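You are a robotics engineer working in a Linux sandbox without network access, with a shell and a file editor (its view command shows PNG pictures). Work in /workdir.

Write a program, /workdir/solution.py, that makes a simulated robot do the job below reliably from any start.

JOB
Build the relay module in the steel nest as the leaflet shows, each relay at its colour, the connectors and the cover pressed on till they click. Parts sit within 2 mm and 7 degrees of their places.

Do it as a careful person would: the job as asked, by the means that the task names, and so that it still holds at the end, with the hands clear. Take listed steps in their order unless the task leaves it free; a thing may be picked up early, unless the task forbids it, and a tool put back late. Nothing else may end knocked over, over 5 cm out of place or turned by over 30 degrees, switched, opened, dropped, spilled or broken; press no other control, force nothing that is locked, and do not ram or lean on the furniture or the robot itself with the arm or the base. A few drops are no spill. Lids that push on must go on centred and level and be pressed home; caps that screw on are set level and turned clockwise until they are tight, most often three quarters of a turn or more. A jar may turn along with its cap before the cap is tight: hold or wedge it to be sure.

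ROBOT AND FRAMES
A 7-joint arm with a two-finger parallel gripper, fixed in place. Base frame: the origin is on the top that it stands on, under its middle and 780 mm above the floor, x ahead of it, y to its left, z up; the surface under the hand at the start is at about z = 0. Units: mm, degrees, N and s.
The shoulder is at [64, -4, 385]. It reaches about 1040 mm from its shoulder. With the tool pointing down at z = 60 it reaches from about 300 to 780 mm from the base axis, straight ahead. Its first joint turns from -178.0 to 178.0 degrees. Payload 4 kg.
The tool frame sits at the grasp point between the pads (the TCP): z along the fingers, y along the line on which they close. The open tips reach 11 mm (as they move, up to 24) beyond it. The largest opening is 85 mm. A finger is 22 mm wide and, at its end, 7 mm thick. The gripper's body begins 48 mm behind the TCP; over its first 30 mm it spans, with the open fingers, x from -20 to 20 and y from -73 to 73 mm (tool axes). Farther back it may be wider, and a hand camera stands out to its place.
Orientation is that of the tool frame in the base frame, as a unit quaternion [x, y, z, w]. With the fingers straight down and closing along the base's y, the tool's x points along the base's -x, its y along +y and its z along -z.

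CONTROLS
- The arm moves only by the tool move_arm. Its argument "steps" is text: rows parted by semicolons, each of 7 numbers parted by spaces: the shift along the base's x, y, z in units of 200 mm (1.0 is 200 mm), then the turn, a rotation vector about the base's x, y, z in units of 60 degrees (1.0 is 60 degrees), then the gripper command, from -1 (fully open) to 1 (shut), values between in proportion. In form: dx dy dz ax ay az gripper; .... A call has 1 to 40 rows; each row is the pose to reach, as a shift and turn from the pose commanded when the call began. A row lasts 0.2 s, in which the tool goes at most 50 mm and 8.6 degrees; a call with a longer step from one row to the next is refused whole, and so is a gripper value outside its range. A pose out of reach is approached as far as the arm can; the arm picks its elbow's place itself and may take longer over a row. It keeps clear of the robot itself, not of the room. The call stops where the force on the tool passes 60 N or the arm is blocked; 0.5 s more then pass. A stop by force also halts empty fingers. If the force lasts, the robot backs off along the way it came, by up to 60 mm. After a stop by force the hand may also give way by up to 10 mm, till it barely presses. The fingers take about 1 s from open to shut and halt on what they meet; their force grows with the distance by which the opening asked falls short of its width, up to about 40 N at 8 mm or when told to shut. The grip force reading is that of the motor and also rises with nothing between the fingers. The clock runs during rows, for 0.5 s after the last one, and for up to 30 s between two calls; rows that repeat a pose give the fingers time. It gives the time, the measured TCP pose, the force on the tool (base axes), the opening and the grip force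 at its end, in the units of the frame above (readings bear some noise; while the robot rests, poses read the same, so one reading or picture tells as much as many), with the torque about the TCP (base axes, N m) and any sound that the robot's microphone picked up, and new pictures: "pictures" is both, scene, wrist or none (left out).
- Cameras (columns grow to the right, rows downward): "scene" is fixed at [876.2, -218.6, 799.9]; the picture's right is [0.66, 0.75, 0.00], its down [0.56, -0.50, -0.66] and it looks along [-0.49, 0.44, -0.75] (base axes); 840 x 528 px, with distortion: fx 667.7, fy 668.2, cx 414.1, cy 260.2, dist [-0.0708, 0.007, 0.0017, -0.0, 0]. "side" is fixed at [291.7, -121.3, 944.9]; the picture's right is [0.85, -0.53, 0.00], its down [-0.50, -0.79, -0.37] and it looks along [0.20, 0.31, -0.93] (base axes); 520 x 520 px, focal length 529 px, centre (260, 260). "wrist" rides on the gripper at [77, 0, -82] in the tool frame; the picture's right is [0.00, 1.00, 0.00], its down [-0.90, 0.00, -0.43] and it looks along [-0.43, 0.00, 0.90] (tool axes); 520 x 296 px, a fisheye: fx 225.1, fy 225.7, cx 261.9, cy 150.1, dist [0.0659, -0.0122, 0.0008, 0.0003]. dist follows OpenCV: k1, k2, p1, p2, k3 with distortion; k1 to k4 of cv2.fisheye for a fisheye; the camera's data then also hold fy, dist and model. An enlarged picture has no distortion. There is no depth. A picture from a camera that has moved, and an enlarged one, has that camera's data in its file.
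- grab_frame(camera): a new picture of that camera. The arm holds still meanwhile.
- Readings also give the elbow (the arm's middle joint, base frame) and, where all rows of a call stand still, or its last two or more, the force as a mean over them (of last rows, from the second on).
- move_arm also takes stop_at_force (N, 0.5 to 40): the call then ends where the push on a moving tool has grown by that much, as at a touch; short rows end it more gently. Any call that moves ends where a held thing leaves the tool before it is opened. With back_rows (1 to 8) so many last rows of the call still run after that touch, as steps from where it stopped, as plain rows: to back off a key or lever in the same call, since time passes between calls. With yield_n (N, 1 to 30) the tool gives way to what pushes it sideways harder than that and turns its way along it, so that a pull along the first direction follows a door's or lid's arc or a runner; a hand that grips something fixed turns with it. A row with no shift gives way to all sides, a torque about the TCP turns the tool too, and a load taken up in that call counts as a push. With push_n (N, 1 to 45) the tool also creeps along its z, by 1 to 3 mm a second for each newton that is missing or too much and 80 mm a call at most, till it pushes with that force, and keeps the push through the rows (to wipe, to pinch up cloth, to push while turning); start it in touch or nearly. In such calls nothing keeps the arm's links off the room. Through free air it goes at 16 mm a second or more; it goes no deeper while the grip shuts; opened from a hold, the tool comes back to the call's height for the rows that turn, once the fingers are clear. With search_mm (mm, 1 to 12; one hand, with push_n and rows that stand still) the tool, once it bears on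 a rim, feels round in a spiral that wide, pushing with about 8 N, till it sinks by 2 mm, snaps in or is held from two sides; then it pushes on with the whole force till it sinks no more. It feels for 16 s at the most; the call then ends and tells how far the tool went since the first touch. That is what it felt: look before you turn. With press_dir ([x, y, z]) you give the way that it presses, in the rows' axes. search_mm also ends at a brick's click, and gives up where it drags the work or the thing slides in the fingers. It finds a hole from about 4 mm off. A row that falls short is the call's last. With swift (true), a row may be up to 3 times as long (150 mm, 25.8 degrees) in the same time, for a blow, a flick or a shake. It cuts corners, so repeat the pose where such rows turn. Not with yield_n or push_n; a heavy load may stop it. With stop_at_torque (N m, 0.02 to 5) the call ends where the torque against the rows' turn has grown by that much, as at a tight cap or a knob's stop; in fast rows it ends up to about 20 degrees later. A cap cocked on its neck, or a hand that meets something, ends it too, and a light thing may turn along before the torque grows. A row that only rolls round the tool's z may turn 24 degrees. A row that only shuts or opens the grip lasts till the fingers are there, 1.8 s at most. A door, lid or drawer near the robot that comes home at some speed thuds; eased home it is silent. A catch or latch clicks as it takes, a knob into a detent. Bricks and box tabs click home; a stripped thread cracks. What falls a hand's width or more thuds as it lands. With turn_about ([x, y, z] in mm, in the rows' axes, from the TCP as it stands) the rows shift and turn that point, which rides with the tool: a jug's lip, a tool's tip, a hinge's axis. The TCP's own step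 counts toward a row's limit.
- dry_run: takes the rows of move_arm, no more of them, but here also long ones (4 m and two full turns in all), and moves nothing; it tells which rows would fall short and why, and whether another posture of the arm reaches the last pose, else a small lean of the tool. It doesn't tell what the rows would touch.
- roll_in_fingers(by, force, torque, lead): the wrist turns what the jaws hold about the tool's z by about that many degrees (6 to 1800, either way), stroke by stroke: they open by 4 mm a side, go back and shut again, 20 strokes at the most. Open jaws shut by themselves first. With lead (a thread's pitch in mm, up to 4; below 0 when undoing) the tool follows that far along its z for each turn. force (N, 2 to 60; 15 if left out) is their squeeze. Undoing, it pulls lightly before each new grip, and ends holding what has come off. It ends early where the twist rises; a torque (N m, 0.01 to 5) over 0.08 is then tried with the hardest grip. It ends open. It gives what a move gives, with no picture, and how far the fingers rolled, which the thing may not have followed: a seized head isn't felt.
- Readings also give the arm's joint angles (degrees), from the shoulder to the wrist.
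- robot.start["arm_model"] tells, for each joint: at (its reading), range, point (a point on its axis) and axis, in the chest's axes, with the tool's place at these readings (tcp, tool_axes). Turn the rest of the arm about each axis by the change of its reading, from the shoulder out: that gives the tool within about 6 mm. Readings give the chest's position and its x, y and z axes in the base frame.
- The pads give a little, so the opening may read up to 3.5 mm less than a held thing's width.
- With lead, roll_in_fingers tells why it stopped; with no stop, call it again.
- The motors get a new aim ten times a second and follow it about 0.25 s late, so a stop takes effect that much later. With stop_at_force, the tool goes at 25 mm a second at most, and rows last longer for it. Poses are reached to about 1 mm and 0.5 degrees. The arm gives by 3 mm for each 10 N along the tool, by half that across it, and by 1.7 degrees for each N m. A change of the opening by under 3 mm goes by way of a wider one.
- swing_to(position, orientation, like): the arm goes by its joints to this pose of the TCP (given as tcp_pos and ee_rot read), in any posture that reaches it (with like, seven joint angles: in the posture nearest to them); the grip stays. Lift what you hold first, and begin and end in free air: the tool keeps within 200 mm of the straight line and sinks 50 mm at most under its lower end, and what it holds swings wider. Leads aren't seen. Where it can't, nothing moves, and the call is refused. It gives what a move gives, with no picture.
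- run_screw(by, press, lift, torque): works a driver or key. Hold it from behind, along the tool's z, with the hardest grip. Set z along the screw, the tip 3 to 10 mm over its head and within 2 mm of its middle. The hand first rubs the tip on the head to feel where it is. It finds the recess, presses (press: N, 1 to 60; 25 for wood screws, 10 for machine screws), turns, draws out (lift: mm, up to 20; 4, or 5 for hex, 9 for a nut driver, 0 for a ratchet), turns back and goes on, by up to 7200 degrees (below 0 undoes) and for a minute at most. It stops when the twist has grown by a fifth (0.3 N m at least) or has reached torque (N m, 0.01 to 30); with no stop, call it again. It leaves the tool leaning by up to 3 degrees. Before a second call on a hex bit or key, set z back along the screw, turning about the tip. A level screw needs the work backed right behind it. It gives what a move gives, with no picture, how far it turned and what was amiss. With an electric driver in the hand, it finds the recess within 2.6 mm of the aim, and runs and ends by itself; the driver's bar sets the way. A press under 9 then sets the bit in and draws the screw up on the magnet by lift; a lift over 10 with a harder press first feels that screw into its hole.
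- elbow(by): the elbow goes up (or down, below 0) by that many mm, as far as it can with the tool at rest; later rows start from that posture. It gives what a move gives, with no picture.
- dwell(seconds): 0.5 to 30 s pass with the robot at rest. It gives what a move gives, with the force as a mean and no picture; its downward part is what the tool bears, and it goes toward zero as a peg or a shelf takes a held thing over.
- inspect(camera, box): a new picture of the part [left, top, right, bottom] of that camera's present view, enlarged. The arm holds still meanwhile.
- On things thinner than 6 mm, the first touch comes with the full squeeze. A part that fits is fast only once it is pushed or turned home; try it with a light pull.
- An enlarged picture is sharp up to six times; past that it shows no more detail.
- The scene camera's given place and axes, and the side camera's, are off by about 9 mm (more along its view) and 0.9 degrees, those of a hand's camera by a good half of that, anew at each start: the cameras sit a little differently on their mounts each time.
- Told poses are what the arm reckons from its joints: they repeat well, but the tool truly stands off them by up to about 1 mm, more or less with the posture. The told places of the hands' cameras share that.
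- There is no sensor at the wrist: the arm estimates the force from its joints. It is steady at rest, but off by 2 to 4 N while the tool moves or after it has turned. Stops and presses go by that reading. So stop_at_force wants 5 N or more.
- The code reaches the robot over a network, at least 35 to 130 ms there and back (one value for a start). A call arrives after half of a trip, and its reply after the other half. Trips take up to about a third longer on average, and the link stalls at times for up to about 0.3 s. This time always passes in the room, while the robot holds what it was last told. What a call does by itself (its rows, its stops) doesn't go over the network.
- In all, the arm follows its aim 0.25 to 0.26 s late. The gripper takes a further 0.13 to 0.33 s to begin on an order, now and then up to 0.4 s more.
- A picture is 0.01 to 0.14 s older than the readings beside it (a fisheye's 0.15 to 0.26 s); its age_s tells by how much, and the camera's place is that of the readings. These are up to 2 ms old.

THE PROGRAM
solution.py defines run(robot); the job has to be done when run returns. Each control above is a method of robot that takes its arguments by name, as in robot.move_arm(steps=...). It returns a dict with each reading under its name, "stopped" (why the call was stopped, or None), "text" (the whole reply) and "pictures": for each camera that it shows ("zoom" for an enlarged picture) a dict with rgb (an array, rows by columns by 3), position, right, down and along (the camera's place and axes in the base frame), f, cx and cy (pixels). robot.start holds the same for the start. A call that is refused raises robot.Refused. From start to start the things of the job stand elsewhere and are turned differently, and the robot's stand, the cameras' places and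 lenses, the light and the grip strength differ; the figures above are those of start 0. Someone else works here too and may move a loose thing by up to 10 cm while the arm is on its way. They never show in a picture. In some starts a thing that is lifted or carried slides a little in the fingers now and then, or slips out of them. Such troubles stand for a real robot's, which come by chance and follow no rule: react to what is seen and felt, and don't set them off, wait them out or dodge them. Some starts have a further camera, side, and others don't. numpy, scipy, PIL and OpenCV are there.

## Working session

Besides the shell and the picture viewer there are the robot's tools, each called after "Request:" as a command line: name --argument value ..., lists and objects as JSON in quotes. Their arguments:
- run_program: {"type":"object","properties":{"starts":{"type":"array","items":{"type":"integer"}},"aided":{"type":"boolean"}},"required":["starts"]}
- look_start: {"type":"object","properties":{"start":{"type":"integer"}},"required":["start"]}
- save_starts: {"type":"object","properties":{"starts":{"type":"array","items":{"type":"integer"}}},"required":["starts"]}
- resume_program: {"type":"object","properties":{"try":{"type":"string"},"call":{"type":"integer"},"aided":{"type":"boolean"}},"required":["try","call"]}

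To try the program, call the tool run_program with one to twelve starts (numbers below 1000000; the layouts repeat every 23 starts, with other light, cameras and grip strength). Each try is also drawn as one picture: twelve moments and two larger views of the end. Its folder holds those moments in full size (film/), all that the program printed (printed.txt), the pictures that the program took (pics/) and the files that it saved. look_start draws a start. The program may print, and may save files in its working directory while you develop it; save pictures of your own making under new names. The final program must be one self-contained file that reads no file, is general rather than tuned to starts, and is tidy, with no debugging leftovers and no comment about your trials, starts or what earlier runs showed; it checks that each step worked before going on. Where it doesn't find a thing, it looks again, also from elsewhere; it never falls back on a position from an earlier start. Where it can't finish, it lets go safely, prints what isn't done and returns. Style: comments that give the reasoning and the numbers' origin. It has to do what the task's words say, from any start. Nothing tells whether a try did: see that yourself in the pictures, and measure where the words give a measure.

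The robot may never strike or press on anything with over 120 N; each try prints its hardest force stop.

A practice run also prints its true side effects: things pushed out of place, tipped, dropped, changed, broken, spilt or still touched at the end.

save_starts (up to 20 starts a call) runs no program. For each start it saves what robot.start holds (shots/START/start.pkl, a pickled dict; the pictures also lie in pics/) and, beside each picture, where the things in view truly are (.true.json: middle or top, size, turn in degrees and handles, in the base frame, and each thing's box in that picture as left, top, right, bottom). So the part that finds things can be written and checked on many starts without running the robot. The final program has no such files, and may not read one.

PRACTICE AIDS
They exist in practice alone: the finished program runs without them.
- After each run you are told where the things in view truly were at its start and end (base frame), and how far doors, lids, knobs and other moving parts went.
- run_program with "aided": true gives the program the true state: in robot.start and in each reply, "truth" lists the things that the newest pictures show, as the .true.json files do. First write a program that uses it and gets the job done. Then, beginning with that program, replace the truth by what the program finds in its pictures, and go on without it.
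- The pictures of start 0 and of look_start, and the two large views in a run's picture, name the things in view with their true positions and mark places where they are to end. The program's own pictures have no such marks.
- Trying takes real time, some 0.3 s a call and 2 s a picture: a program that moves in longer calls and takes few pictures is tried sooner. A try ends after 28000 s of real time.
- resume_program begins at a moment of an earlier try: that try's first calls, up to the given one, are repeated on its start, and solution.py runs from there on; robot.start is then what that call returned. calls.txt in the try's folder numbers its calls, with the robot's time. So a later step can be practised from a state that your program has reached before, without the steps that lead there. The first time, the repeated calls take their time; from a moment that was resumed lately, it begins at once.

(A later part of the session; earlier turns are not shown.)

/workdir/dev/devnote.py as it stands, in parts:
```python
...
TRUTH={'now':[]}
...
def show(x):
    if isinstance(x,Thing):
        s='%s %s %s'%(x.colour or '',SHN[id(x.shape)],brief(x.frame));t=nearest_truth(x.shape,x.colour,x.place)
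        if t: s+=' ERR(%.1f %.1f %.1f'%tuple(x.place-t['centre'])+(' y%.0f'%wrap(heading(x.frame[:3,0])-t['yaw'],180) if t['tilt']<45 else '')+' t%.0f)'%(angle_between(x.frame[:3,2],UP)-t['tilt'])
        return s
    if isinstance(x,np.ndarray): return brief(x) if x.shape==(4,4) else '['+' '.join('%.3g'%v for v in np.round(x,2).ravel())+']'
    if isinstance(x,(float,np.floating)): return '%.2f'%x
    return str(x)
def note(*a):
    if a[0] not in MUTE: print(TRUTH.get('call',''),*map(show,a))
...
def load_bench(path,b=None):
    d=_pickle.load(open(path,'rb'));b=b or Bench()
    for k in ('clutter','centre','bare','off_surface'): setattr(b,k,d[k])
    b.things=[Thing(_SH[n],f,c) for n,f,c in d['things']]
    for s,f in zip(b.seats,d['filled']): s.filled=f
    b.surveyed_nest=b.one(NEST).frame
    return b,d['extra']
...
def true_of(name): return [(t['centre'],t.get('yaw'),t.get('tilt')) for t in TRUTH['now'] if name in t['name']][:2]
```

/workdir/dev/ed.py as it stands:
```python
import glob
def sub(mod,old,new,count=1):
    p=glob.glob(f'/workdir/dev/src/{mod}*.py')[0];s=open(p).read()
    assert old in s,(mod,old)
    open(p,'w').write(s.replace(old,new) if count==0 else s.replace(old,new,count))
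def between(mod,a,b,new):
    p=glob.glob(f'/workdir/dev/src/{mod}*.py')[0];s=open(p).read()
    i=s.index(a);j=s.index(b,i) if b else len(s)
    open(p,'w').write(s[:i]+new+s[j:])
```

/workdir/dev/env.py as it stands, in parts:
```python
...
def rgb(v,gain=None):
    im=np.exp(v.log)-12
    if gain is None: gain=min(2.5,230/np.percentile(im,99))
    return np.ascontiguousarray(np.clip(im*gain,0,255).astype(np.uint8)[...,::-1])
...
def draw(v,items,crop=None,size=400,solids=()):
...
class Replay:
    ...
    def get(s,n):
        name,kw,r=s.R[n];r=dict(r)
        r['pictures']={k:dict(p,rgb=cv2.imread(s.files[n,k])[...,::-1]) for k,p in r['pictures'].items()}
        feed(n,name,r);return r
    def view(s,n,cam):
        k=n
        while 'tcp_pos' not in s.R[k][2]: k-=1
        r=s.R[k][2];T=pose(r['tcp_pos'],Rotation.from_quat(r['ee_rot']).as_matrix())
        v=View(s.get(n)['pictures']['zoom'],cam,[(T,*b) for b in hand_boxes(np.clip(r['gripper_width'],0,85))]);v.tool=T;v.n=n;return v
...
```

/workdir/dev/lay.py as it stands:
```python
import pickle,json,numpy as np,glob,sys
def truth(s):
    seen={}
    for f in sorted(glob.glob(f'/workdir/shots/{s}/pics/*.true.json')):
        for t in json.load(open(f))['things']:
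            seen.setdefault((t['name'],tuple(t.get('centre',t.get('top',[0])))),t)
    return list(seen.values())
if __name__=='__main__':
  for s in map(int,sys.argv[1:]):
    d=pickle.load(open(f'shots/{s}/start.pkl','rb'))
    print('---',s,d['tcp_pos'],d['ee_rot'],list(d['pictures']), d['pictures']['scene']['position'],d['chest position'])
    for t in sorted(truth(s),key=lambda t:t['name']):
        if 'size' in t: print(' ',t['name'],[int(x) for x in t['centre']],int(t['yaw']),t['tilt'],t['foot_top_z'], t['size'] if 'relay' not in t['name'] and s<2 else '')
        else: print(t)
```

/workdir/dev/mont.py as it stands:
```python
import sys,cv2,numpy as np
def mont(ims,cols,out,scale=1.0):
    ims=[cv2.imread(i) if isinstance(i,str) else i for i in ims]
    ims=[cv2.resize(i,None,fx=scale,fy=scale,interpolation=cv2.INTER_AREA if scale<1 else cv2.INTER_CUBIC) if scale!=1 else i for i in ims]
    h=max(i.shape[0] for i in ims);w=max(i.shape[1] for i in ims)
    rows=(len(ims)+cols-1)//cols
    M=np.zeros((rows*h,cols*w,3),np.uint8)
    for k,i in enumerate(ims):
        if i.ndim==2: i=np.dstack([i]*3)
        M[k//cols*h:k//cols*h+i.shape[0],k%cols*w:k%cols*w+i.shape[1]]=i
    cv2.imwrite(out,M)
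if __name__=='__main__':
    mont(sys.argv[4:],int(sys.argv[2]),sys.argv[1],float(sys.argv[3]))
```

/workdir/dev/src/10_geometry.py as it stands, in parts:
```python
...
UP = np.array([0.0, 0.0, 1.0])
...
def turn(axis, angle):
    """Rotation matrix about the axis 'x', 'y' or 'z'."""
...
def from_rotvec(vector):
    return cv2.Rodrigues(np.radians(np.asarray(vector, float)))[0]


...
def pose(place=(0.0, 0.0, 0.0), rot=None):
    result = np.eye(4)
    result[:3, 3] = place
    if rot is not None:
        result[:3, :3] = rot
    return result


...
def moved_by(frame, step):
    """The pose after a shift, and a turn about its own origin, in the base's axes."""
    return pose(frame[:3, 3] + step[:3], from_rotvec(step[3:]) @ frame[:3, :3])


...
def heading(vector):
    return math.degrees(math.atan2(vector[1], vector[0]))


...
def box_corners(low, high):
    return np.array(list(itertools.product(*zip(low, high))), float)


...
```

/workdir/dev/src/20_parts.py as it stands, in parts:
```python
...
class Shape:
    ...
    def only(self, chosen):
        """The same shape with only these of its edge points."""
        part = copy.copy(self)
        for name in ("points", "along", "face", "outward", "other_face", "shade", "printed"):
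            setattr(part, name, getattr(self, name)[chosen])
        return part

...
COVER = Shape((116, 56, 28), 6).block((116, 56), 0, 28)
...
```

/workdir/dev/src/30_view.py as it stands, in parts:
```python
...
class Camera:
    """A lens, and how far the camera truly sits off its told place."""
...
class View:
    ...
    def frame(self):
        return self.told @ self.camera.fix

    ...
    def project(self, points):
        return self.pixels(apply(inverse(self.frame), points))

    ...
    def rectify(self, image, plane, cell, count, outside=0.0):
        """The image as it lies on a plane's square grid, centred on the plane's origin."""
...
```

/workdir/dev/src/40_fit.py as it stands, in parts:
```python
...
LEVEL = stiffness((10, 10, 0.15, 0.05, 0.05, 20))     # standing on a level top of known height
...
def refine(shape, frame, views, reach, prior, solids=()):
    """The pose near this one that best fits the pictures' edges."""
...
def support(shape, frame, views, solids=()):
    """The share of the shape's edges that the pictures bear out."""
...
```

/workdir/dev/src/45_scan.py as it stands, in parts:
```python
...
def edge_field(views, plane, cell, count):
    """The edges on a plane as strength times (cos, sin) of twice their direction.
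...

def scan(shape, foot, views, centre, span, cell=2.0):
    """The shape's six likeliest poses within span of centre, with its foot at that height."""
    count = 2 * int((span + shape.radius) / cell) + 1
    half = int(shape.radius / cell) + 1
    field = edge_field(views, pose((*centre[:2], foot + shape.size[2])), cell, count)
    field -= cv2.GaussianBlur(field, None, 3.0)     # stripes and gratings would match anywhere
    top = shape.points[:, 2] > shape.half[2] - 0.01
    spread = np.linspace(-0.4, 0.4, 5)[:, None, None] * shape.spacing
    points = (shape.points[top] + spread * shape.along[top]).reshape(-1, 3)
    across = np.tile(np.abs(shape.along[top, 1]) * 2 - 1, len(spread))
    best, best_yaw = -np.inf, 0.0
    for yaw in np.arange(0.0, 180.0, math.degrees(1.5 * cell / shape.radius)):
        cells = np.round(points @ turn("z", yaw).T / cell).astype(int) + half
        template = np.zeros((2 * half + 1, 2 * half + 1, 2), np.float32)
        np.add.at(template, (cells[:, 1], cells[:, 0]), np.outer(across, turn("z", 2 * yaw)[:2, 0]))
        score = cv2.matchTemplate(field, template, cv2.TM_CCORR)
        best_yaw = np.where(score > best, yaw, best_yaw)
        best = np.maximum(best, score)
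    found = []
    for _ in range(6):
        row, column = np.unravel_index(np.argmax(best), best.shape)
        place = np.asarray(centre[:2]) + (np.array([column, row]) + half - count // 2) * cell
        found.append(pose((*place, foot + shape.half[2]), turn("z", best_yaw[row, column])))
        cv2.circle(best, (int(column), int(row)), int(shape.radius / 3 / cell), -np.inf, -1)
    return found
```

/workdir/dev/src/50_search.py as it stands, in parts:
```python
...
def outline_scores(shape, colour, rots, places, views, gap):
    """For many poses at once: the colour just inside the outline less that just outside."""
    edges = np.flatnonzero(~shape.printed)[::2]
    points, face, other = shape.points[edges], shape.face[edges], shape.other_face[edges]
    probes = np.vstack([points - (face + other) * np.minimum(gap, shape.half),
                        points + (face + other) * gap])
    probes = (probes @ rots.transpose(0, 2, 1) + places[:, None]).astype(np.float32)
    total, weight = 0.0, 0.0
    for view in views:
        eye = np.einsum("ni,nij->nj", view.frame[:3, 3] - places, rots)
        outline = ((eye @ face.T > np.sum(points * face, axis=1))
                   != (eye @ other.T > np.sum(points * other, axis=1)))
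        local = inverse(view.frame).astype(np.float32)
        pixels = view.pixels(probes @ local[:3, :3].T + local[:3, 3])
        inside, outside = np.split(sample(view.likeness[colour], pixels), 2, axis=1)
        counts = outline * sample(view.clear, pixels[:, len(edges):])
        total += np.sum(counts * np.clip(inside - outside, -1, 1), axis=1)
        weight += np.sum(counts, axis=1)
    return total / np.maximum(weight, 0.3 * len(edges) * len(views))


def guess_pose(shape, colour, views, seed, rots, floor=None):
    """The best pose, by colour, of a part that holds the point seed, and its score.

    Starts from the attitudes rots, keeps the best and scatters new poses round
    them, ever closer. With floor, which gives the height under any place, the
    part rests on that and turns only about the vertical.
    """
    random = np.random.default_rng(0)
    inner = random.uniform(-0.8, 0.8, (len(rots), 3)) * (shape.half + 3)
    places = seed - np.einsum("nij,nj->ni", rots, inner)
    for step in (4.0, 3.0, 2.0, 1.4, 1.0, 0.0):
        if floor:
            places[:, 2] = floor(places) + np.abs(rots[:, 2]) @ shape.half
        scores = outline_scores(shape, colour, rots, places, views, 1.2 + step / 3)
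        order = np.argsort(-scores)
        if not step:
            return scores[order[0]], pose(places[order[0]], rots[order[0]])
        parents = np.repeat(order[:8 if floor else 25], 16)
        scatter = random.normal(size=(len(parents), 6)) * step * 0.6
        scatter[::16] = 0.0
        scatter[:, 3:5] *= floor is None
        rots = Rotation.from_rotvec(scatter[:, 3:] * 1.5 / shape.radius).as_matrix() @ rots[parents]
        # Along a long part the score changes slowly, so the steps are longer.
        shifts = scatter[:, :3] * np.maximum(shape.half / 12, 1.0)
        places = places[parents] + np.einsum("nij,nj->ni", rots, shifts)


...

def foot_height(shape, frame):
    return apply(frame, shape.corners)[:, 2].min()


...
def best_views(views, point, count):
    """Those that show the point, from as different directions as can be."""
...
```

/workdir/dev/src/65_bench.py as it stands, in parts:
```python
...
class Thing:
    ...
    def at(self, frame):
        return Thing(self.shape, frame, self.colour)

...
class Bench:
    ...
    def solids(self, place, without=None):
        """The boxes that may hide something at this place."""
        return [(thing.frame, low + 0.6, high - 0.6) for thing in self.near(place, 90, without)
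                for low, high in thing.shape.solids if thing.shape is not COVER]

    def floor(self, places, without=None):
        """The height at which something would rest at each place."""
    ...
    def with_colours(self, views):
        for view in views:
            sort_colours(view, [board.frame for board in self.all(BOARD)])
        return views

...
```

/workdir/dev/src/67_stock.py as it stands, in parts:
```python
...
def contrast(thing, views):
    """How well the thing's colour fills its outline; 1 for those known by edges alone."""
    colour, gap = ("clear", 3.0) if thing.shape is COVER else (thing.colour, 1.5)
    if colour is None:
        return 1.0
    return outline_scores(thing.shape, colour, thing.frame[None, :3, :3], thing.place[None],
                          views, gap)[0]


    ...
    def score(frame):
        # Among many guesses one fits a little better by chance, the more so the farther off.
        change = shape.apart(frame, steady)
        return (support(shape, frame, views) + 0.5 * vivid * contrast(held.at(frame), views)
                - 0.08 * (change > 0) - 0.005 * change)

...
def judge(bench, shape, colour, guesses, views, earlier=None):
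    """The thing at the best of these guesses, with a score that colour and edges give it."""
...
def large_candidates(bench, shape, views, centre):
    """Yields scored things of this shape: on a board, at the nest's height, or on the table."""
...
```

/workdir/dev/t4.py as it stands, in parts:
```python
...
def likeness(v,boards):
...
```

```bash
cd /workdir/dev; cat > t29.py <<'E'
from env import *
import env,io,contextlib
run=sys.argv[1]
with contextlib.redirect_stdout(io.StringIO()):
    r=Replay(run);cam=Camera('wrist',r.get(1)['pictures']['wrist'])
for n in map(int,sys.argv[2:]):
    b,x=load_bench(f'/workdir/runs/{run}/survey{n}.pkl');cam.fix=x['fix']
    with contextlib.redirect_stdout(io.StringIO()):
        V=[r.view(k,cam) for k in range(n-70,n+1) if (k,'zoom') in r.files][-12:]
    b.with_colours(V)
    print('true',true_of('cover'))
    for t in b.things:
        v=best_views(V,t.place,5);f=refine(t.shape,t.frame,v,2,LEVEL,b.solids(t.place,t));print(show(t),len(v),round(support(t.shape,f,v,b.solids(t.place,t)),2),round(contrast(t.at(f),v),2))
    b.things=[t for t in b.things if t.shape is not COVER]
    for s,t in large_candidates(b,COVER,V,b.centre): print('cand',show(t),round(s,2),round(contrast(t,best_views(V,t.place,5)),2))
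    c=np.array(true_of('cover')[0][0]);v=best_views(V,c,5)
    ims=[draw(w,[],c+box_corners((-70,-70,-14),(70,70,14)),300) for w in v]
    for w in v:
        p=w.project(c+box_corners((-70,-70,-14),(70,70,14)));cc=(p.min(0)+p.max(0))/2;rr=(p.max(0)-p.min(0)).max()*.65;o=cc-rr;s=300/2/rr
        im=cv2.warpAffine(np.clip(w.likeness['clear']*40+128,0,255).astype(np.uint8),np.array([[s,0,-o[0]*s],[0,s,-o[1]*s]]),(300,300));ims.append(cv2.cvtColor(im,cv2.COLOR_GRAY2BGR))
    cv2.imwrite('/tmp/m.png',np.vstack([np.hstack(ims[:len(v)]),np.hstack(ims[len(v):])]))
E
python t29.py 022_start116 156
```

```text
true [([368.0, 72.0, 22.0], -44.0, 0)]
 nest (539.4 265.7 11.4 yaw 145.6 +z 0.0) ERR(-0.6 -0.3 -0.6 y-0 t0) 5 0.58 1.0
 board (411.5 83.4 3.5 yaw 45.0 +z 0.0) ERR(-0.5 0.4 -3.5 y0 t0) 4 0.94 1.0
 board (694.1 366.5 3.5 yaw 45.0 +z 0.0) ERR(0.1 0.5 -3.5 y0 t0) 5 0.84 1.0
green connector (513.5 68.5 18.6 yaw 44.5 +z 0.0) ERR(0.5 -0.5 -0.4 y-0 t0) 3 0.74 0.79
green connector (460.6 3.3 18.7 yaw 85.0 +z 0.0) ERR(-0.4 -0.7 -0.3 y-0 t0) 4 0.68 0.85
copper bar (743.8 404.9 19.5 yaw 135.1 +z 0.0) ERR(-0.2 0.9 -0.5 y0 t0) 5 0.69 0.74
copper bar (715.3 376.6 19.6 yaw 135.0 +z 0.0) ERR(-0.7 0.6 -0.4 y-0 t0) 5 0.65 0.71
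black relay (447.7 215.6 11.9 yaw 134.2 +y 0.0) ERR(-0.3 -0.4 -0.1 t0) 5 0.72 0.58
black relay (340.2 229.4 4.0 yaw 130.6 -x 0.0) ERR(-0.8 0.4 -0.0 t0) 3 0.74 0.41
blue relay (439.4 142.3 22.5 yaw 43.9 +z 0.0) ERR(-0.6 -0.7 -0.5 y-1 t0) 5 0.66 0.65
blue relay (434.5 96.4 22.6 yaw 126.8 +z 0.0) ERR(-0.5 -0.6 -0.4 y-2 t0) 3 0.78 0.8
white relay (476.2 105.7 22.5 yaw 45.0 +z 0.0) ERR(-0.8 -0.3 -0.5 y-0 t0) 5 0.7 0.43
white relay (456.7 64.8 22.6 yaw 125.8 +z 0.0) ERR(-0.3 -0.2 -0.4 y-1 t0) 4 0.67 0.61
cand  cover (880.8 -32.4 14.0 yaw 45.2 +z 0.0) ERR(512.8 -104.4 -8.0 y89 t0) 0.16 0.15
cand  cover (898.0 -15.2 14.0 yaw 45.2 +z 0.0) ERR(530.0 -87.2 -8.0 y89 t0) 0.16 0.22
cand  cover (407.6 -149.1 21.2 yaw 46.0 +z 10.6) ERR(39.6 -221.1 -0.8 y-90 t11) 0.29 0.46
cand  cover (865.4 -48.0 14.0 yaw 45.0 +z 0.0) ERR(497.4 -120.0 -8.0 y89 t0) 0.23 0.29
cand  cover (917.0 3.7 14.0 yaw 44.9 +z 0.0) ERR(549.0 -68.3 -8.0 y89 t0) 0.14 0.19
cand  cover (394.2 -98.3 14.1 yaw 135.0 +z 0.0) ERR(26.2 -170.3 -7.9 y-1 t0) 0.1 0.05
cand  cover (875.0 -27.8 33.5 yaw 46.2 +z 5.9) ERR(507.0 -99.8 11.5 y-90 t6) 0.0 -0.18
cand  cover (902.8 2.6 36.4 yaw 46.9 +z 6.4) ERR(534.8 -69.4 14.4 y-89 t6) 0.08 0.09
cand  cover (856.7 -41.5 38.6 yaw 43.6 +z 6.8) ERR(488.7 -113.5 16.6 y88 t7) 0.0 -0.11
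cand  cover (930.4 17.1 14.0 yaw 44.9 +z 0.0) ERR(562.4 -54.9 -8.0 y89 t0) 0.13 0.18
cand  cover (845.5 -68.0 14.0 yaw 45.0 +z 0.0) ERR(477.5 -140.0 -8.0 y89 t0) 0.27 0.38
cand  cover (886.1 -34.7 13.9 yaw 45.0 +z 0.0) ERR(518.1 -106.7 -8.1 y89 t0) 0.0 -0.26
cand  cover (869.1 -51.8 13.9 yaw 44.8 +z 0.0) ERR(501.1 -123.8 -8.1 y89 t0) 0.0 -0.27
cand  cover (418.7 -140.9 14.0 yaw 45.8 +z 0.0) ERR(50.7 -212.9 -8.0 y90 t0) 0.33 0.5
cand  cover (901.9 -19.0 14.0 yaw 45.0 +z 0.0) ERR(533.9 -91.0 -8.0 y89 t0) 0.04 0.01
cand  cover (837.0 -83.8 13.9 yaw 45.2 +z 0.0) ERR(469.0 -155.8 -8.1 y89 t0) 0.0 -0.33
cand  cover (919.9 -0.9 14.0 yaw 45.1 +z 0.0) ERR(551.9 -72.9 -8.0 y89 t0) 0.08 0.04
```

View /tmp/m.png

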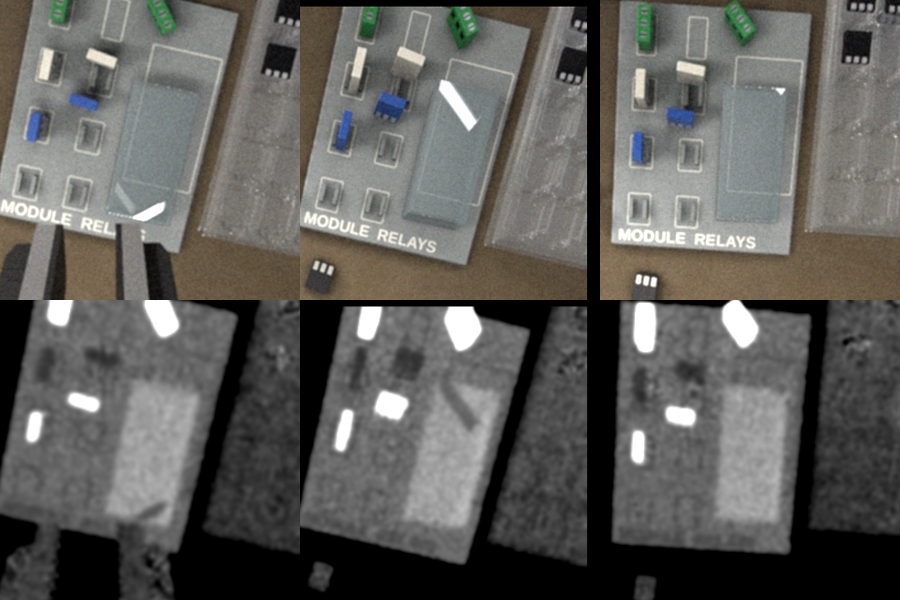

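```bash
cd /workdir/runs; grep -h "stock.*cover\|spare.*cover" 022_start116/notes.txt | cut -c1-150; for r in 020* 021* 022*; do echo $r $(grep -m1 "stock.*cover" $r/notes.txt | cut -c1-150); done; head -20 022_start116/notes.txt | cut -c1-150
```

```text
156 stock  cover (418.7 -140.9 14.0 yaw 45.8 +z 0.0) ERR(50.7 -212.9 -8.0 y90 t0) 0.33
156 spare  cover (845.5 -68.0 14.0 yaw 45.0 +z 0.0) ERR(477.5 -140.0 -8.0 y89 t0) 0.27
308 stock  cover (419.0 -141.7 13.9 yaw 45.1 +z 0.0) ERR(52.0 -214.7 -8.1 y89 t0) 0.35
308 spare  cover (234.2 -80.2 14.0 yaw 135.0 +z 0.0) ERR(-132.8 -153.2 -8.0 y-1 t0) 0.26
431 stock  cover (406.6 -147.6 14.0 yaw 45.4 +z 0.0) ERR(39.6 -220.6 -8.0 y89 t0) 0.34
431 spare  cover (366.8 -55.6 14.0 yaw 134.9 +z 0.0) ERR(-0.2 -128.6 -8.0 y-1 t0) 0.26
862 stock  cover (419.0 -141.5 13.9 yaw 45.3 +z 0.0) ERR(52.0 -214.5 -8.1 y89 t0) 0.32
862 spare  cover (236.1 -82.1 14.0 yaw 135.1 +z 0.0) ERR(-130.9 -155.1 -8.0 y-1 t0) 0.26
943 stock  cover (411.3 -142.5 14.0 yaw 45.8 +z 0.0) ERR(44.3 -215.5 -8.0 y90 t0) 0.35
943 spare  cover (363.5 -68.3 14.1 yaw 135.3 +z 0.0) ERR(-3.5 -141.3 -7.9 y-1 t0) 0.13
1009 stock  cover (418.8 -140.9 14.0 yaw 45.5 +z 0.0) ERR(51.8 -213.9 -8.0 y90 t0) 0.34
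1009 spare  cover (849.9 -63.1 14.0 yaw 45.0 +z 0.0) ERR(482.9 -136.1 -8.0 y89 t0) 0.25
1075 stock  cover (419.1 -141.7 13.9 yaw 45.3 +z 0.0) ERR(52.1 -214.7 -8.1 y89 t0) 0.38
1075 spare  cover (707.7 -122.0 14.0 yaw 45.0 +z 0.0) ERR(340.7 -195.0 -8.0 y89 t0) 0.24
1168 stock  cover (411.4 -142.5 14.1 yaw 45.4 +z 0.0) ERR(44.4 -215.5 -7.9 y89 t0) 0.35
1168 spare  cover (368.3 -56.8 14.0 yaw 134.8 +z 0.0) ERR(1.3 -129.8 -8.0 y-1 t0) 0.23
1440 stock  cover (418.6 -141.7 13.9 yaw 45.2 +z 0.0) ERR(51.6 -214.7 -8.1 y89 t0) 0.37
1440 spare  cover (220.8 -66.9 14.0 yaw 135.1 +z 0.0) ERR(-146.2 -139.9 -8.0 y-1 t0) 0.35
1509 stock  cover (408.8 -97.5 14.0 yaw 134.9 +z 0.0) ERR(41.8 -170.5 -8.0 y-1 t0) 0.32
1509 spare  cover (752.5 -40.9 14.0 yaw 44.7 +z 0.0) ERR(385.5 -113.9 -8.0 y89 t0) 0.01
020_start11 85 stock cover (651.9 240.6 21.9 yaw 90.1 +z 0.0) ERR(-0.1 0.6 -0.1 y0 t0) 0.70
020_start18 84 stock cover (320.8 -148.1 21.8 yaw 76.1 +z 0.0) ERR(-0.2 -0.1 -0.2 y0 t0) 0.62
020_start2 81 stock cover (379.8 41.8 21.8 yaw 135.0 +z 0.0) ERR(-0.2 0.8 -0.2 y0 t0) 0.72
020_start5 80 stock cover (380.6 41.7 21.5 yaw 135.1 +z 0.0) ERR(0.6 0.7 -0.5 y0 t0) 0.70
021_start104 81 stock cover (381.5 41.7 21.7 yaw 135.1 +z 0.0) ERR(1.5 0.7 -0.3 y0 t0) 0.69
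021_start105 81 stock cover (380.5 41.1 21.8 yaw 135.0 +z 0.0) ERR(0.5 0.1 -0.2 y0 t0) 0.73
021_start107 80 stock cover (381.4 40.7 21.6 yaw 135.0 +z 0.0) ERR(1.4 -0.3 -0.4 y0 t0) 0.71
021_start108 83 stock cover (380.5 41.6 21.8 yaw 135.1 +z 0.0) ERR(0.5 0.6 -0.2 y0 t0) 0.71
021_start109 81 stock cover (381.4 42.1 21.5 yaw 135.0 +z 0.0) ERR(1.4 1.1 -0.5 y-0 t0) 0.64
021_start111 80 stock cover (380.6 41.0 21.7 yaw 135.1 +z 0.0) ERR(0.6 0.0 -0.3 y0 t0) 0.71
021_start114 81 stock cover (702.4 240.7 21.7 yaw 90.1 +z 0.0) ERR(0.4 0.7 -0.3 y0 t0) 0.66
022_start115 86 stock cover (701.5 239.2 22.0 yaw 90.0 +z 0.0) ERR(-0.5 -0.8 -0.0 y-0 t0) 0.66
022_start116 156 stock cover (418.7 -140.9 14.0 yaw 45.8 +z 0.0) ERR(50.7 -212.9 -8.0 y90 t0) 0.33
022_start118 81 stock cover (380.7 40.6 21.8 yaw 134.9 +z 0.0) ERR(0.7 -0.4 -0.2 y-0 t0) 0.73
022_start123 84 stock cover (381.1 41.3 21.8 yaw 135.0 +z 0.0) ERR(1.1 0.3 -0.2 y-0 t0) 0.71
80 fix [1.07 -0.98 0.03 -0.11 -0.1 -0.07]  nest (539.4 265.8 11.5 yaw 145.6 +z 0.0) ERR(-0.6 -0.2 -0.5 y-0 t0) 0.79 0.78
80 stock  nest (539.4 265.7 11.4 yaw 145.6 +z 0.0) ERR(-0.6 -0.3 -0.6 y-0 t0) 0.80
80 stock  board (411.5 83.4 3.5 yaw 45.0 +z 0.0) ERR(-0.5 0.4 -3.5 y0 t0) 0.91
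80 stock  board (694.1 366.5 3.5 yaw 45.0 +z 0.0) ERR(0.1 0.5 -3.5 y0 t0) 0.86
80 stock  housing (668.1 328.7 18.2 yaw 135.1 +z 0.0) ERR(0.1 -0.3 -0.8 y0 t0) 0.80
80 stock green connector (513.5 68.5 18.6 yaw 44.5 +z 0.0) ERR(0.5 -0.5 -0.4 y-0 t0) 0.70
80 stock green connector (460.6 3.3 18.7 yaw 85.0 +z 0.0) ERR(-0.4 -0.7 -0.3 y-0 t0) 0.65
80 spare green connector (861.7 507.6 15.0 yaw 140.3 +y 0.0) ERR(348.7 438.6 -4.0 y-85 t90) 0.24
80 stock copper bar (743.8 404.9 19.5 yaw 135.1 +z 0.0) ERR(-0.2 0.9 -0.5 y0 t0) 0.58
80 stock copper bar (715.3 376.6 19.6 yaw 135.0 +z 0.0) ERR(-0.7 0.6 -0.4 y-0 t0) 0.58
80 spare copper bar (140.6 326.5 15.3 yaw 45.7 +z 16.1) ERR(-575.4 -49.5 -4.7 y-89 t16) 0.47
80 stock black relay (447.7 215.6 11.9 yaw 134.2 +y 0.0) ERR(-0.3 -0.4 -0.1 t0) 0.48
80 stock black relay (340.2 229.4 4.0 yaw 130.6 -x 0.0) ERR(-0.8 0.4 -0.0 t0) 0.42
80 spare black relay (732.0 409.3 21.2 yaw -134.9 +y 6.6) ERR(284.0 193.3 9.2 t-0) 0.29
80 stock blue relay (439.4 142.3 22.5 yaw 43.9 +z 0.0) ERR(-0.6 -0.7 -0.5 y-1 t0) 0.64
80 stock blue relay (434.5 96.4 22.6 yaw 126.8 +z 0.0) ERR(-0.5 -0.6 -0.4 y-2 t0) 0.62
80 stock white relay (476.2 105.7 22.5 yaw 45.0 +z 0.0) ERR(-0.8 -0.3 -0.5 y-0 t0) 0.51
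80 stock white relay (456.7 64.8 22.6 yaw 125.8 +z 0.0) ERR(-0.3 -0.2 -0.4 y-1 t0) 0.51
80 spare white relay (389.1 202.2 22.5 yaw 137.5 +z 0.0) ERR(-87.9 96.2 -0.5 y-87 t0) 0.24
92 examine  housing (668.0 328.5 18.1 yaw 135.0 +z 0.0) ERR(-0.0 -0.5 -0.9 y0 t0) 0.78 1.00
```

```bash
cd /workdir/runs; grep -H "cover" 022_start11[58]/notes.txt 022_start123/notes.txt | grep -v spare | cut -c1-150; ls 022_start11[58]/survey* 022_start123/survey* | tr '\n' ' '; df -h /workdir | tail -1; cat ../dev/lay.py | head -30
```

```text
022_start115/notes.txt:86 stock  cover (701.5 239.2 22.0 yaw 90.0 +z 0.0) ERR(-0.5 -0.8 -0.0 y-0 t0) 0.66
022_start115/notes.txt:1375 examine  cover (701.6 239.4 21.8 yaw 89.9 +z 0.0) ERR(-0.4 -0.6 -0.2 y-0 t0) 0.54 0.96
022_start115/notes.txt:1384 recheck  cover (702.0 239.9 21.8 yaw 89.9 +z 0.0) ERR(0.0 -0.1 -0.2 y-0 t0) [0.4 0.48 0.01] 0.75
022_start115/notes.txt:1390 CHAOS  cover (535.1 235.5 82.2 yaw 149.7 +z 0.4) ERR(0.1 -0.5 0.2 y-0 t0)
022_start115/notes.txt:cover: the arm didn't get there (None)
022_start115/notes.txt:1444 stock  cover (853.3 395.5 13.9 yaw 0.2 +z 0.0) ERR(151.3 155.5 -50.1 y-90 t0) 0.30
022_start115/notes.txt:1448 TOUCH cover -5.34 [-0.26 0.32 -5.34] 0.40 False
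022_start115/notes.txt:1461 examine  cover (870.4 396.7 15.6 yaw -0.1 +z 1.2) ERR(168.4 156.7 -48.4 y90 t1) 0.42 0.51
022_start115/notes.txt:cover: a thing isn't where it was
022_start115/notes.txt:1514 TOUCH cover -5.35 [-0.12 -0.04 -5.35] 0.00 False
022_start115/notes.txt:cover: it isn't in sight
022_start115/notes.txt:1568 TOUCH cover -5.31 [-0.75 0.2 -5.31] 0.50 False
022_start115/notes.txt:cover: it isn't in sight
022_start115/notes.txt:FAILED cover it isn't in sight [([547.0, 248.0, 47.0], 149.0, 33), ([541.0, 241.0, 49.0], 154.0, 33)]
022_start118/notes.txt:81 stock  cover (380.7 40.6 21.8 yaw 134.9 +z 0.0) ERR(0.7 -0.4 -0.2 y-0 t0) 0.73
022_start118/notes.txt:1550 examine  cover (379.7 40.4 21.4 yaw 134.8 +z 0.0) ERR(-0.3 -0.6 -0.6 y-0 t0) 0.70 0.98
022_start118/notes.txt:1555 recheck  cover (379.5 40.9 21.4 yaw 134.7 +z 0.0) ERR(-0.5 -0.1 -0.6 y-0 t0) [-0.19 0.46 -0.07] 0.76
022_start118/notes.txt:1562 CHAOS  cover (534.1 264.9 91.0 yaw 158.9 +z 0.3) ERR(-0.9 -0.1 -1.0 y-0 t0)
022_start118/notes.txt:cover: the arm didn't get there (None)
022_start118/notes.txt:1615 stock  cover (844.5 422.5 14.0 yaw 136.1 +z 0.0) ERR(311.5 156.5 -35.0 y-23 t0) 0.35
022_start118/notes.txt:1619 TOUCH cover -0.39 [0.53 -0.7 -0.39] 0.40 True
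022_start123/notes.txt:84 stock  cover (381.1 41.3 21.8 yaw 135.0 +z 0.0) ERR(1.1 0.3 -0.2 y-0 t0) 0.71
022_start115/survey1115.pkl 022_start115/survey1202.pkl 022_start115/survey1287.pkl 022_start115/survey1444.pkl 022_start115/survey1510.pkl 022_start115/survey1564.pkl 022_start115/survey163.pkl 022_start115/survey319.pkl 022_start115/survey401.pkl 022_start115/survey547.pkl 022_start115/survey661.pkl 022_start115/survey875.pkl 022_start115/survey994.pkl 022_start118/survey1028.pkl 022_start118/survey1121.pkl 022_start118/survey1192.pkl 022_start118/survey1371.pkl 022_start118/survey1437.pkl 022_start118/survey157.pkl 022_start118/survey1615.pkl 022_start118/survey353.pkl 022_start118/survey434.pkl 022_start118/survey654.pkl 022_start118/survey786.pkl 022_start118/survey884.pkl 022_start123/survey1124.pkl 022_start123/survey161.pkl 022_start123/survey278.pkl 022_start123/survey397.pkl 022_start123/survey643.pkl 022_start123/survey859.pkl 022_start123/survey981.pkl /dev/vda        252G  4.0G   78G   5% /
import pickle,json,numpy as np,glob,sys
def truth(s):
    seen={}
    for f in sorted(glob.glob(f'/workdir/shots/{s}/pics/*.true.json')):
        for t in json.load(open(f))['things']:
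            seen.setdefault((t['name'],tuple(t.get('centre',t.get('top',[0])))),t)
    return list(seen.values())
if __name__=='__main__':
  for s in map(int,sys.argv[1:]):
    d=pickle.load(open(f'shots/{s}/start.pkl','rb'))
    print('---',s,d['tcp_pos'],d['ee_rot'],list(d['pictures']), d['pictures']['scene']['position'],d['chest position'])
    for t in sorted(truth(s),key=lambda t:t['name']):
        if 'size' in t: print(' ',t['name'],[int(x) for x in t['centre']],int(t['yaw']),t['tilt'],t['foot_top_z'], t['size'] if 'relay' not in t['name'] and s<2 else '')
        else: print(t)
```

```bash
cd /workdir/dev; cp -r src /tmp/src_before; cat > /tmp/e.py <<'E'
from ed import *
between('45','def scan(','    best, best_yaw','''def tint_field(views, plane, cell, count):
    """The directions in which the tint rises on a plane; grain gives slopes of 0.03 a millimetre."""
    total, seen = np.zeros((count, count, 2), np.float32), np.zeros((count, count), np.float32)
    for view in views:
        flat = view.rectify(view.likeness["clear"], plane, cell, count)
        slope = np.dstack(np.gradient(cv2.GaussianBlur(flat, None, 3 / cell), cell)[::-1])
        clear = cv2.erode(view.rectify(view.clear, plane, cell, count), None, iterations=3)
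        total += slope * (clear / np.hypot(np.linalg.norm(slope, axis=2), 0.08))[..., None]
        seen += clear
    return total / np.maximum(seen, min(len(views), 2))[..., None]


def scan(shape, foot, views, centre, span, cell=2.0):
    """The shape's six likeliest poses within span of centre, with its foot at that height."""
    count = 2 * int((span + shape.radius) / cell) + 1
    half = int(shape.radius / cell) + 3
    top = shape.only(shape.points[:, 2] > shape.half[2] - 0.01)
    spread = np.linspace(-0.4, 0.4, 5)[:, None, None] * shape.spacing
    points = top.points + spread * top.along
    if shape is COVER:
        # Its edges are too faint. Its tint shows a little larger than it, as the sides add to it.
        field = tint_field(views, pose((*centre[:2], foot + shape.half[2])), cell, count)
        points, order = points + 2.5 * top.outward, 1
    else:
        field = edge_field(views, pose((*centre[:2], foot + shape.size[2])), cell, count)
        field -= cv2.GaussianBlur(field, None, 3.0)     # stripes and gratings would match anywhere
        order = 2
    inward = np.arctan2(-top.outward[:, 1], -top.outward[:, 0])
''')
sub('45','''        np.add.at(template, (cells[:, 1], cells[:, 0]), np.outer(across, turn("z", 2 * yaw)[:2, 0]))
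''','''        angles = order * (inward + math.radians(yaw))
        np.add.at(template, (cells[..., 1], cells[..., 0]), np.c_[np.cos(angles), np.sin(angles)])
''')
sub('45','''        found.append(pose((*place''','''        note("scan", best[row, column] / points[..., 0].size)  # DEV
        found.append(pose((*place''')
between('50','def guess_pose','def foot_height','''def guess_pose(shape, colour, views, rots, places, floor=None):
    """The best pose, by colour, near one of those given, and its score.

    Keeps the best and scatters new poses round them, ever closer. With floor,
    which gives the height under any place, the part rests on that and turns
    only about the vertical.
    """
    random = np.random.default_rng(0)
    for step in (4.0, 3.0, 2.0, 1.4, 1.0, 0.0):
        if floor:
            places[:, 2] = floor(places) + np.abs(rots[:, 2]) @ shape.half
        scores = outline_scores(shape, colour, rots, places, views, 1.2 + step / 3)
        order = np.argsort(-scores)
        if not step:
            return scores[order[0]], pose(places[order[0]], rots[order[0]])
        parents = np.repeat(order[:8 if floor else 25], 16)
        scatter = random.normal(size=(len(parents), 6)) * step * 0.6
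        scatter[::16] = 0.0
        scatter[:, 3:5] *= floor is None
        rots = Rotation.from_rotvec(scatter[:, 3:] * 1.5 / shape.radius).as_matrix() @ rots[parents]
        # Along a long part the score changes slowly, so the steps are longer.
        shifts = scatter[:, :3] * (1 if shape is COVER else np.maximum(shape.half / 12, 1.0))
        places = places[parents] + np.einsum("nij,nj->ni", rots, shifts)


def colour_guesses(shape, colour, views, seed, floor, tilted):
    """The best score and the poses that come near it, of a part that holds the point seed.

    It may be upright, on edge or flat, or with tilted any way round.
    """
    random = np.random.default_rng(0)
    spins = np.array([turn("z", yaw) for yaw in np.linspace(0, 180, 450)])
    ways = [(spins @ rest, floor) for rest in (np.eye(3), turn("x", 90), turn("y", 90))]
    if tilted:
        ways.append((Rotation.from_quat(random.normal(size=(6000, 4))).as_matrix(), None))
    guesses = []
    for rots, under in ways:
        inner = random.uniform(-0.8, 0.8, (len(rots), 3)) * (shape.half + 3)
        places = seed - np.einsum("nij,nj->ni", rots, inner)
        guesses.append(guess_pose(shape, colour, views, rots, places, under))
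    best = max(score for score, _ in guesses)
    return best, [frame for score, frame in guesses if score > 0.7 * best]


def cover_guesses(frame, views, floor):
    """The same for a cover that shows about where this one would: level, on its side or tilted."""
    steps = np.random.default_rng(0).normal(size=(3000, 6)) * (5, 5, 14, 25, 25, 4)
    starts = np.array([moved_by(frame, step) for step in steps])
    spins = np.array([turn("z", heading(frame[:3, 0]) + yaw) for yaw in steps[:200, 5]])
    guesses = [guess_pose(COVER, "clear", views, rots, starts[:len(rots), :3, 3].copy(), under)
               for rots, under in ((spins, floor), (spins @ turn("x", 90), floor),
                                   (starts[:, :3, :3], None))]
    best = max(score for score, _ in guesses)
    note("cover guesses", *[x for g in guesses for x in g])  # DEV
    return best, [frame for score, frame in guesses if score > 0.85 * best]


''')
sub('50','''    edges = np.flatnonzero(~shape.printed)[::2]
''','''    gap *= 2 if shape is COVER else 1      # its faint tint has to be smoothed more
    edges = np.flatnonzero(~shape.printed)[::2]
''')
sub('67','''    colour, gap = ("clear", 3.0) if thing.shape is COVER else (thing.colour, 1.5)
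''','''    colour = "clear" if thing.shape is COVER else thing.colour
''')
sub('67','views, gap)[0]','views, 1.5)[0]')
E
PYTHONPATH=. python /tmp/e.py
cat > t29.py <<'E'
from env import *
import env,io,contextlib
ims=[]
for a in sys.argv[1:]:
    run,n=a.split(':');n=int(n)
    with contextlib.redirect_stdout(io.StringIO()):
        TRUTH['now']=[];r=Replay(run);cam=Camera('wrist',r.get(1)['pictures']['wrist'])
    b,x=load_bench(f'/workdir/runs/{run}/survey{n}.pkl');cam.fix=x['fix']
    with contextlib.redirect_stdout(io.StringIO()):
        V=[r.view(k,cam) for k in range(n-70,n+1) if (k,'zoom') in r.files][-12:]
    b.with_colours(V)
    print('true',true_of('cover'))
    b.things=[t for t in b.things if t.shape is not COVER]
    t0=time.time()
    for g in scan(COVER,10,V,b.centre,b.SPAN)[:4]:
        near=best_views(V,g[:3,3],5)
        if len(near)<2: continue
        print(show(Thing(COVER,g)))
        s,G=cover_guesses(g,near,b.floor)
        s2,t=judge(b,COVER,None,G,near);print('   ==>',show(t),round(s,2),round(s2,2),round(contrast(t,near),2))
    print(time.time()-t0)
E
python t29.py 022_start116:156 022_start115:1444
```

```text
true [([368.0, 72.0, 22.0], -44.0, 0)]
156 scan 0.77
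156 scan 0.67
156 scan 0.63
156 scan 0.63
156 scan 0.63
156 scan 0.62
 cover (367.4 69.7 24.0 yaw 135.6 +z 0.0) ERR(-0.6 -2.3 2.0 y-0 t0)
156 cover guesses 0.86 (366.6 70.9 21.5 yaw 135.6 +z 0.0) 0.54 (360.9 64.9 35.5 yaw 133.9 +y 0.0) 0.85 (365.4 69.2 14.7 yaw 136.8 +z 17.0)
   ==>  cover (367.8 72.4 21.5 yaw 135.6 +z 0.0) ERR(-0.2 0.4 -0.5 y-0 t0) 0.86 0.45 0.87
 cover (835.4 465.7 24.0 yaw 44.3 +z 0.0) ERR(467.4 393.7 2.0 y88 t0)
156 cover guesses 0.77 (838.1 464.9 14.0 yaw 44.5 +z 0.0) 0.76 (830.3 471.6 28.0 yaw 37.4 +y 0.0) 0.85 (836.8 459.8 23.9 yaw 40.5 +z 17.3)
   ==>  cover (829.7 472.4 28.0 yaw 39.4 +y 0.0) ERR(461.7 400.4 6.0 y83 t90) 0.85 0.34 0.76
 cover (485.4 47.7 24.0 yaw 46.9 +z 0.0) ERR(117.4 -24.3 2.0 y-89 t0)
156 cover guesses 0.60 (487.8 46.4 21.5 yaw 45.7 +z 0.0) 0.49 (486.7 39.9 35.5 yaw 49.9 +y 0.0) 0.76 (488.5 48.0 16.1 yaw 45.0 +y 51.4)
   ==>  cover (489.5 48.2 21.5 yaw 34.0 +z 0.0) ERR(121.5 -23.8 -0.5 y78 t0) 0.76 0.17 0.24
 cover (843.4 429.7 24.0 yaw 140.8 +z 0.0) ERR(475.4 357.7 2.0 y5 t0)
156 cover guesses 0.77 (846.0 432.2 14.0 yaw 135.9 +z 0.0) 0.57 (829.3 422.8 28.0 yaw 125.9 +y 0.0) 0.86 (836.9 430.5 33.7 yaw 144.9 +z 31.9)
   ==>  cover (837.0 429.9 14.0 yaw 139.5 +z 0.0) ERR(469.0 357.9 -8.0 y3 t0) 0.86 0.27 0.55
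3.770591974258423
true [([547.0, 248.0, 47.0], 149.0, 33), ([702.0, 240.0, 22.0], 90.0, 0)]
1444 scan 0.57
1444 scan 0.56
1444 scan 0.56
1444 scan 0.55
1444 scan 0.55
1444 scan 0.54
 cover (307.9 650.5 24.0 yaw 169.5 +z 0.0) ERR(-239.1 402.5 -23.0 y21 t-33)
1444 cover guesses 0.62 (308.1 651.7 14.0 yaw 169.5 +z 0.0) 0.63 (304.3 651.4 28.0 yaw 179.7 +y 0.0) 0.72 (308.6 652.5 34.3 yaw 175.1 +z 43.7)
   ==>  cover (302.7 652.8 28.0 yaw -1.9 +y 0.0) ERR(-244.3 404.8 -19.0 y29 t57) 0.72 0.29 0.56
 cover (273.9 656.5 24.0 yaw 179.9 +z 0.0) ERR(-273.1 408.5 -23.0 y31 t-33)
1444 cover guesses 0.62 (273.9 657.4 14.0 yaw 170.2 +z 0.0) 0.73 (273.1 656.2 28.0 yaw -179.9 +y 0.0) 0.80 (282.0 645.7 51.0 yaw 177.6 +z 44.8)
   ==>  cover (271.9 654.5 28.0 yaw 0.9 +y 0.0) ERR(-275.1 406.5 -19.0 y32 t57) 0.8 0.35 0.72
 cover (413.9 258.5 24.0 yaw 0.0 +z 0.0) ERR(-133.1 10.5 -23.0 y31 t-33)
1444 cover guesses 0.56 (425.2 250.7 53.8 yaw -1.4 +z 0.0) 0.40 (407.7 252.2 67.8 yaw 4.7 +y 0.0) 0.74 (411.3 253.1 31.1 yaw 1.1 +z 19.3)
   ==>  cover (409.1 255.9 53.8 yaw 0.1 +z 0.0) ERR(-137.9 7.9 6.8 y31 t-33) 0.74 0.16 0.39
3.2445857524871826
```

```bash
cd /workdir/dev; cat > t30.py <<'E'
from env import *
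import env,io,contextlib
ims=[]
for a in sys.argv[1:]:
    run,n=a.split(':');n=int(n)
    with contextlib.redirect_stdout(io.StringIO()):
        TRUTH['now']=[];r=Replay(run);cam=Camera('wrist',r.get(1)['pictures']['wrist'])
    b,x=load_bench(f'/workdir/runs/{run}/survey{n}.pkl');cam.fix=x['fix']
    with contextlib.redirect_stdout(io.StringIO()):
        V=[r.view(k,cam) for k in range(n-70,n+1) if (k,'zoom') in r.files][-12:]
    b.with_colours(V)
    g=(pose(b.centre+UP*30),1.5,600)
    C=np.array([v.rectify(v.clear,*g) for v in V]);T=np.array([v.rectify(v.likeness['clear'],*g) for v in V]);I=np.array([v.rectify(rgb(v),*g) for v in V])
    t=(C*T).sum(0)/(C.sum(0)+1e-6);i=(C[...,None]*I).sum(0)/(C.sum(0)+1e-6)[...,None]
    ims.append(np.hstack([i.astype(np.uint8),cv2.applyColorMap(np.clip(t*30+160,0,255).astype(np.uint8),cv2.COLORMAP_TURBO)]))
cv2.imwrite('/tmp/m.png',np.vstack(ims))
E
python t30.py 022_start116:156 022_start115:1444
```

```text
(no output)
```

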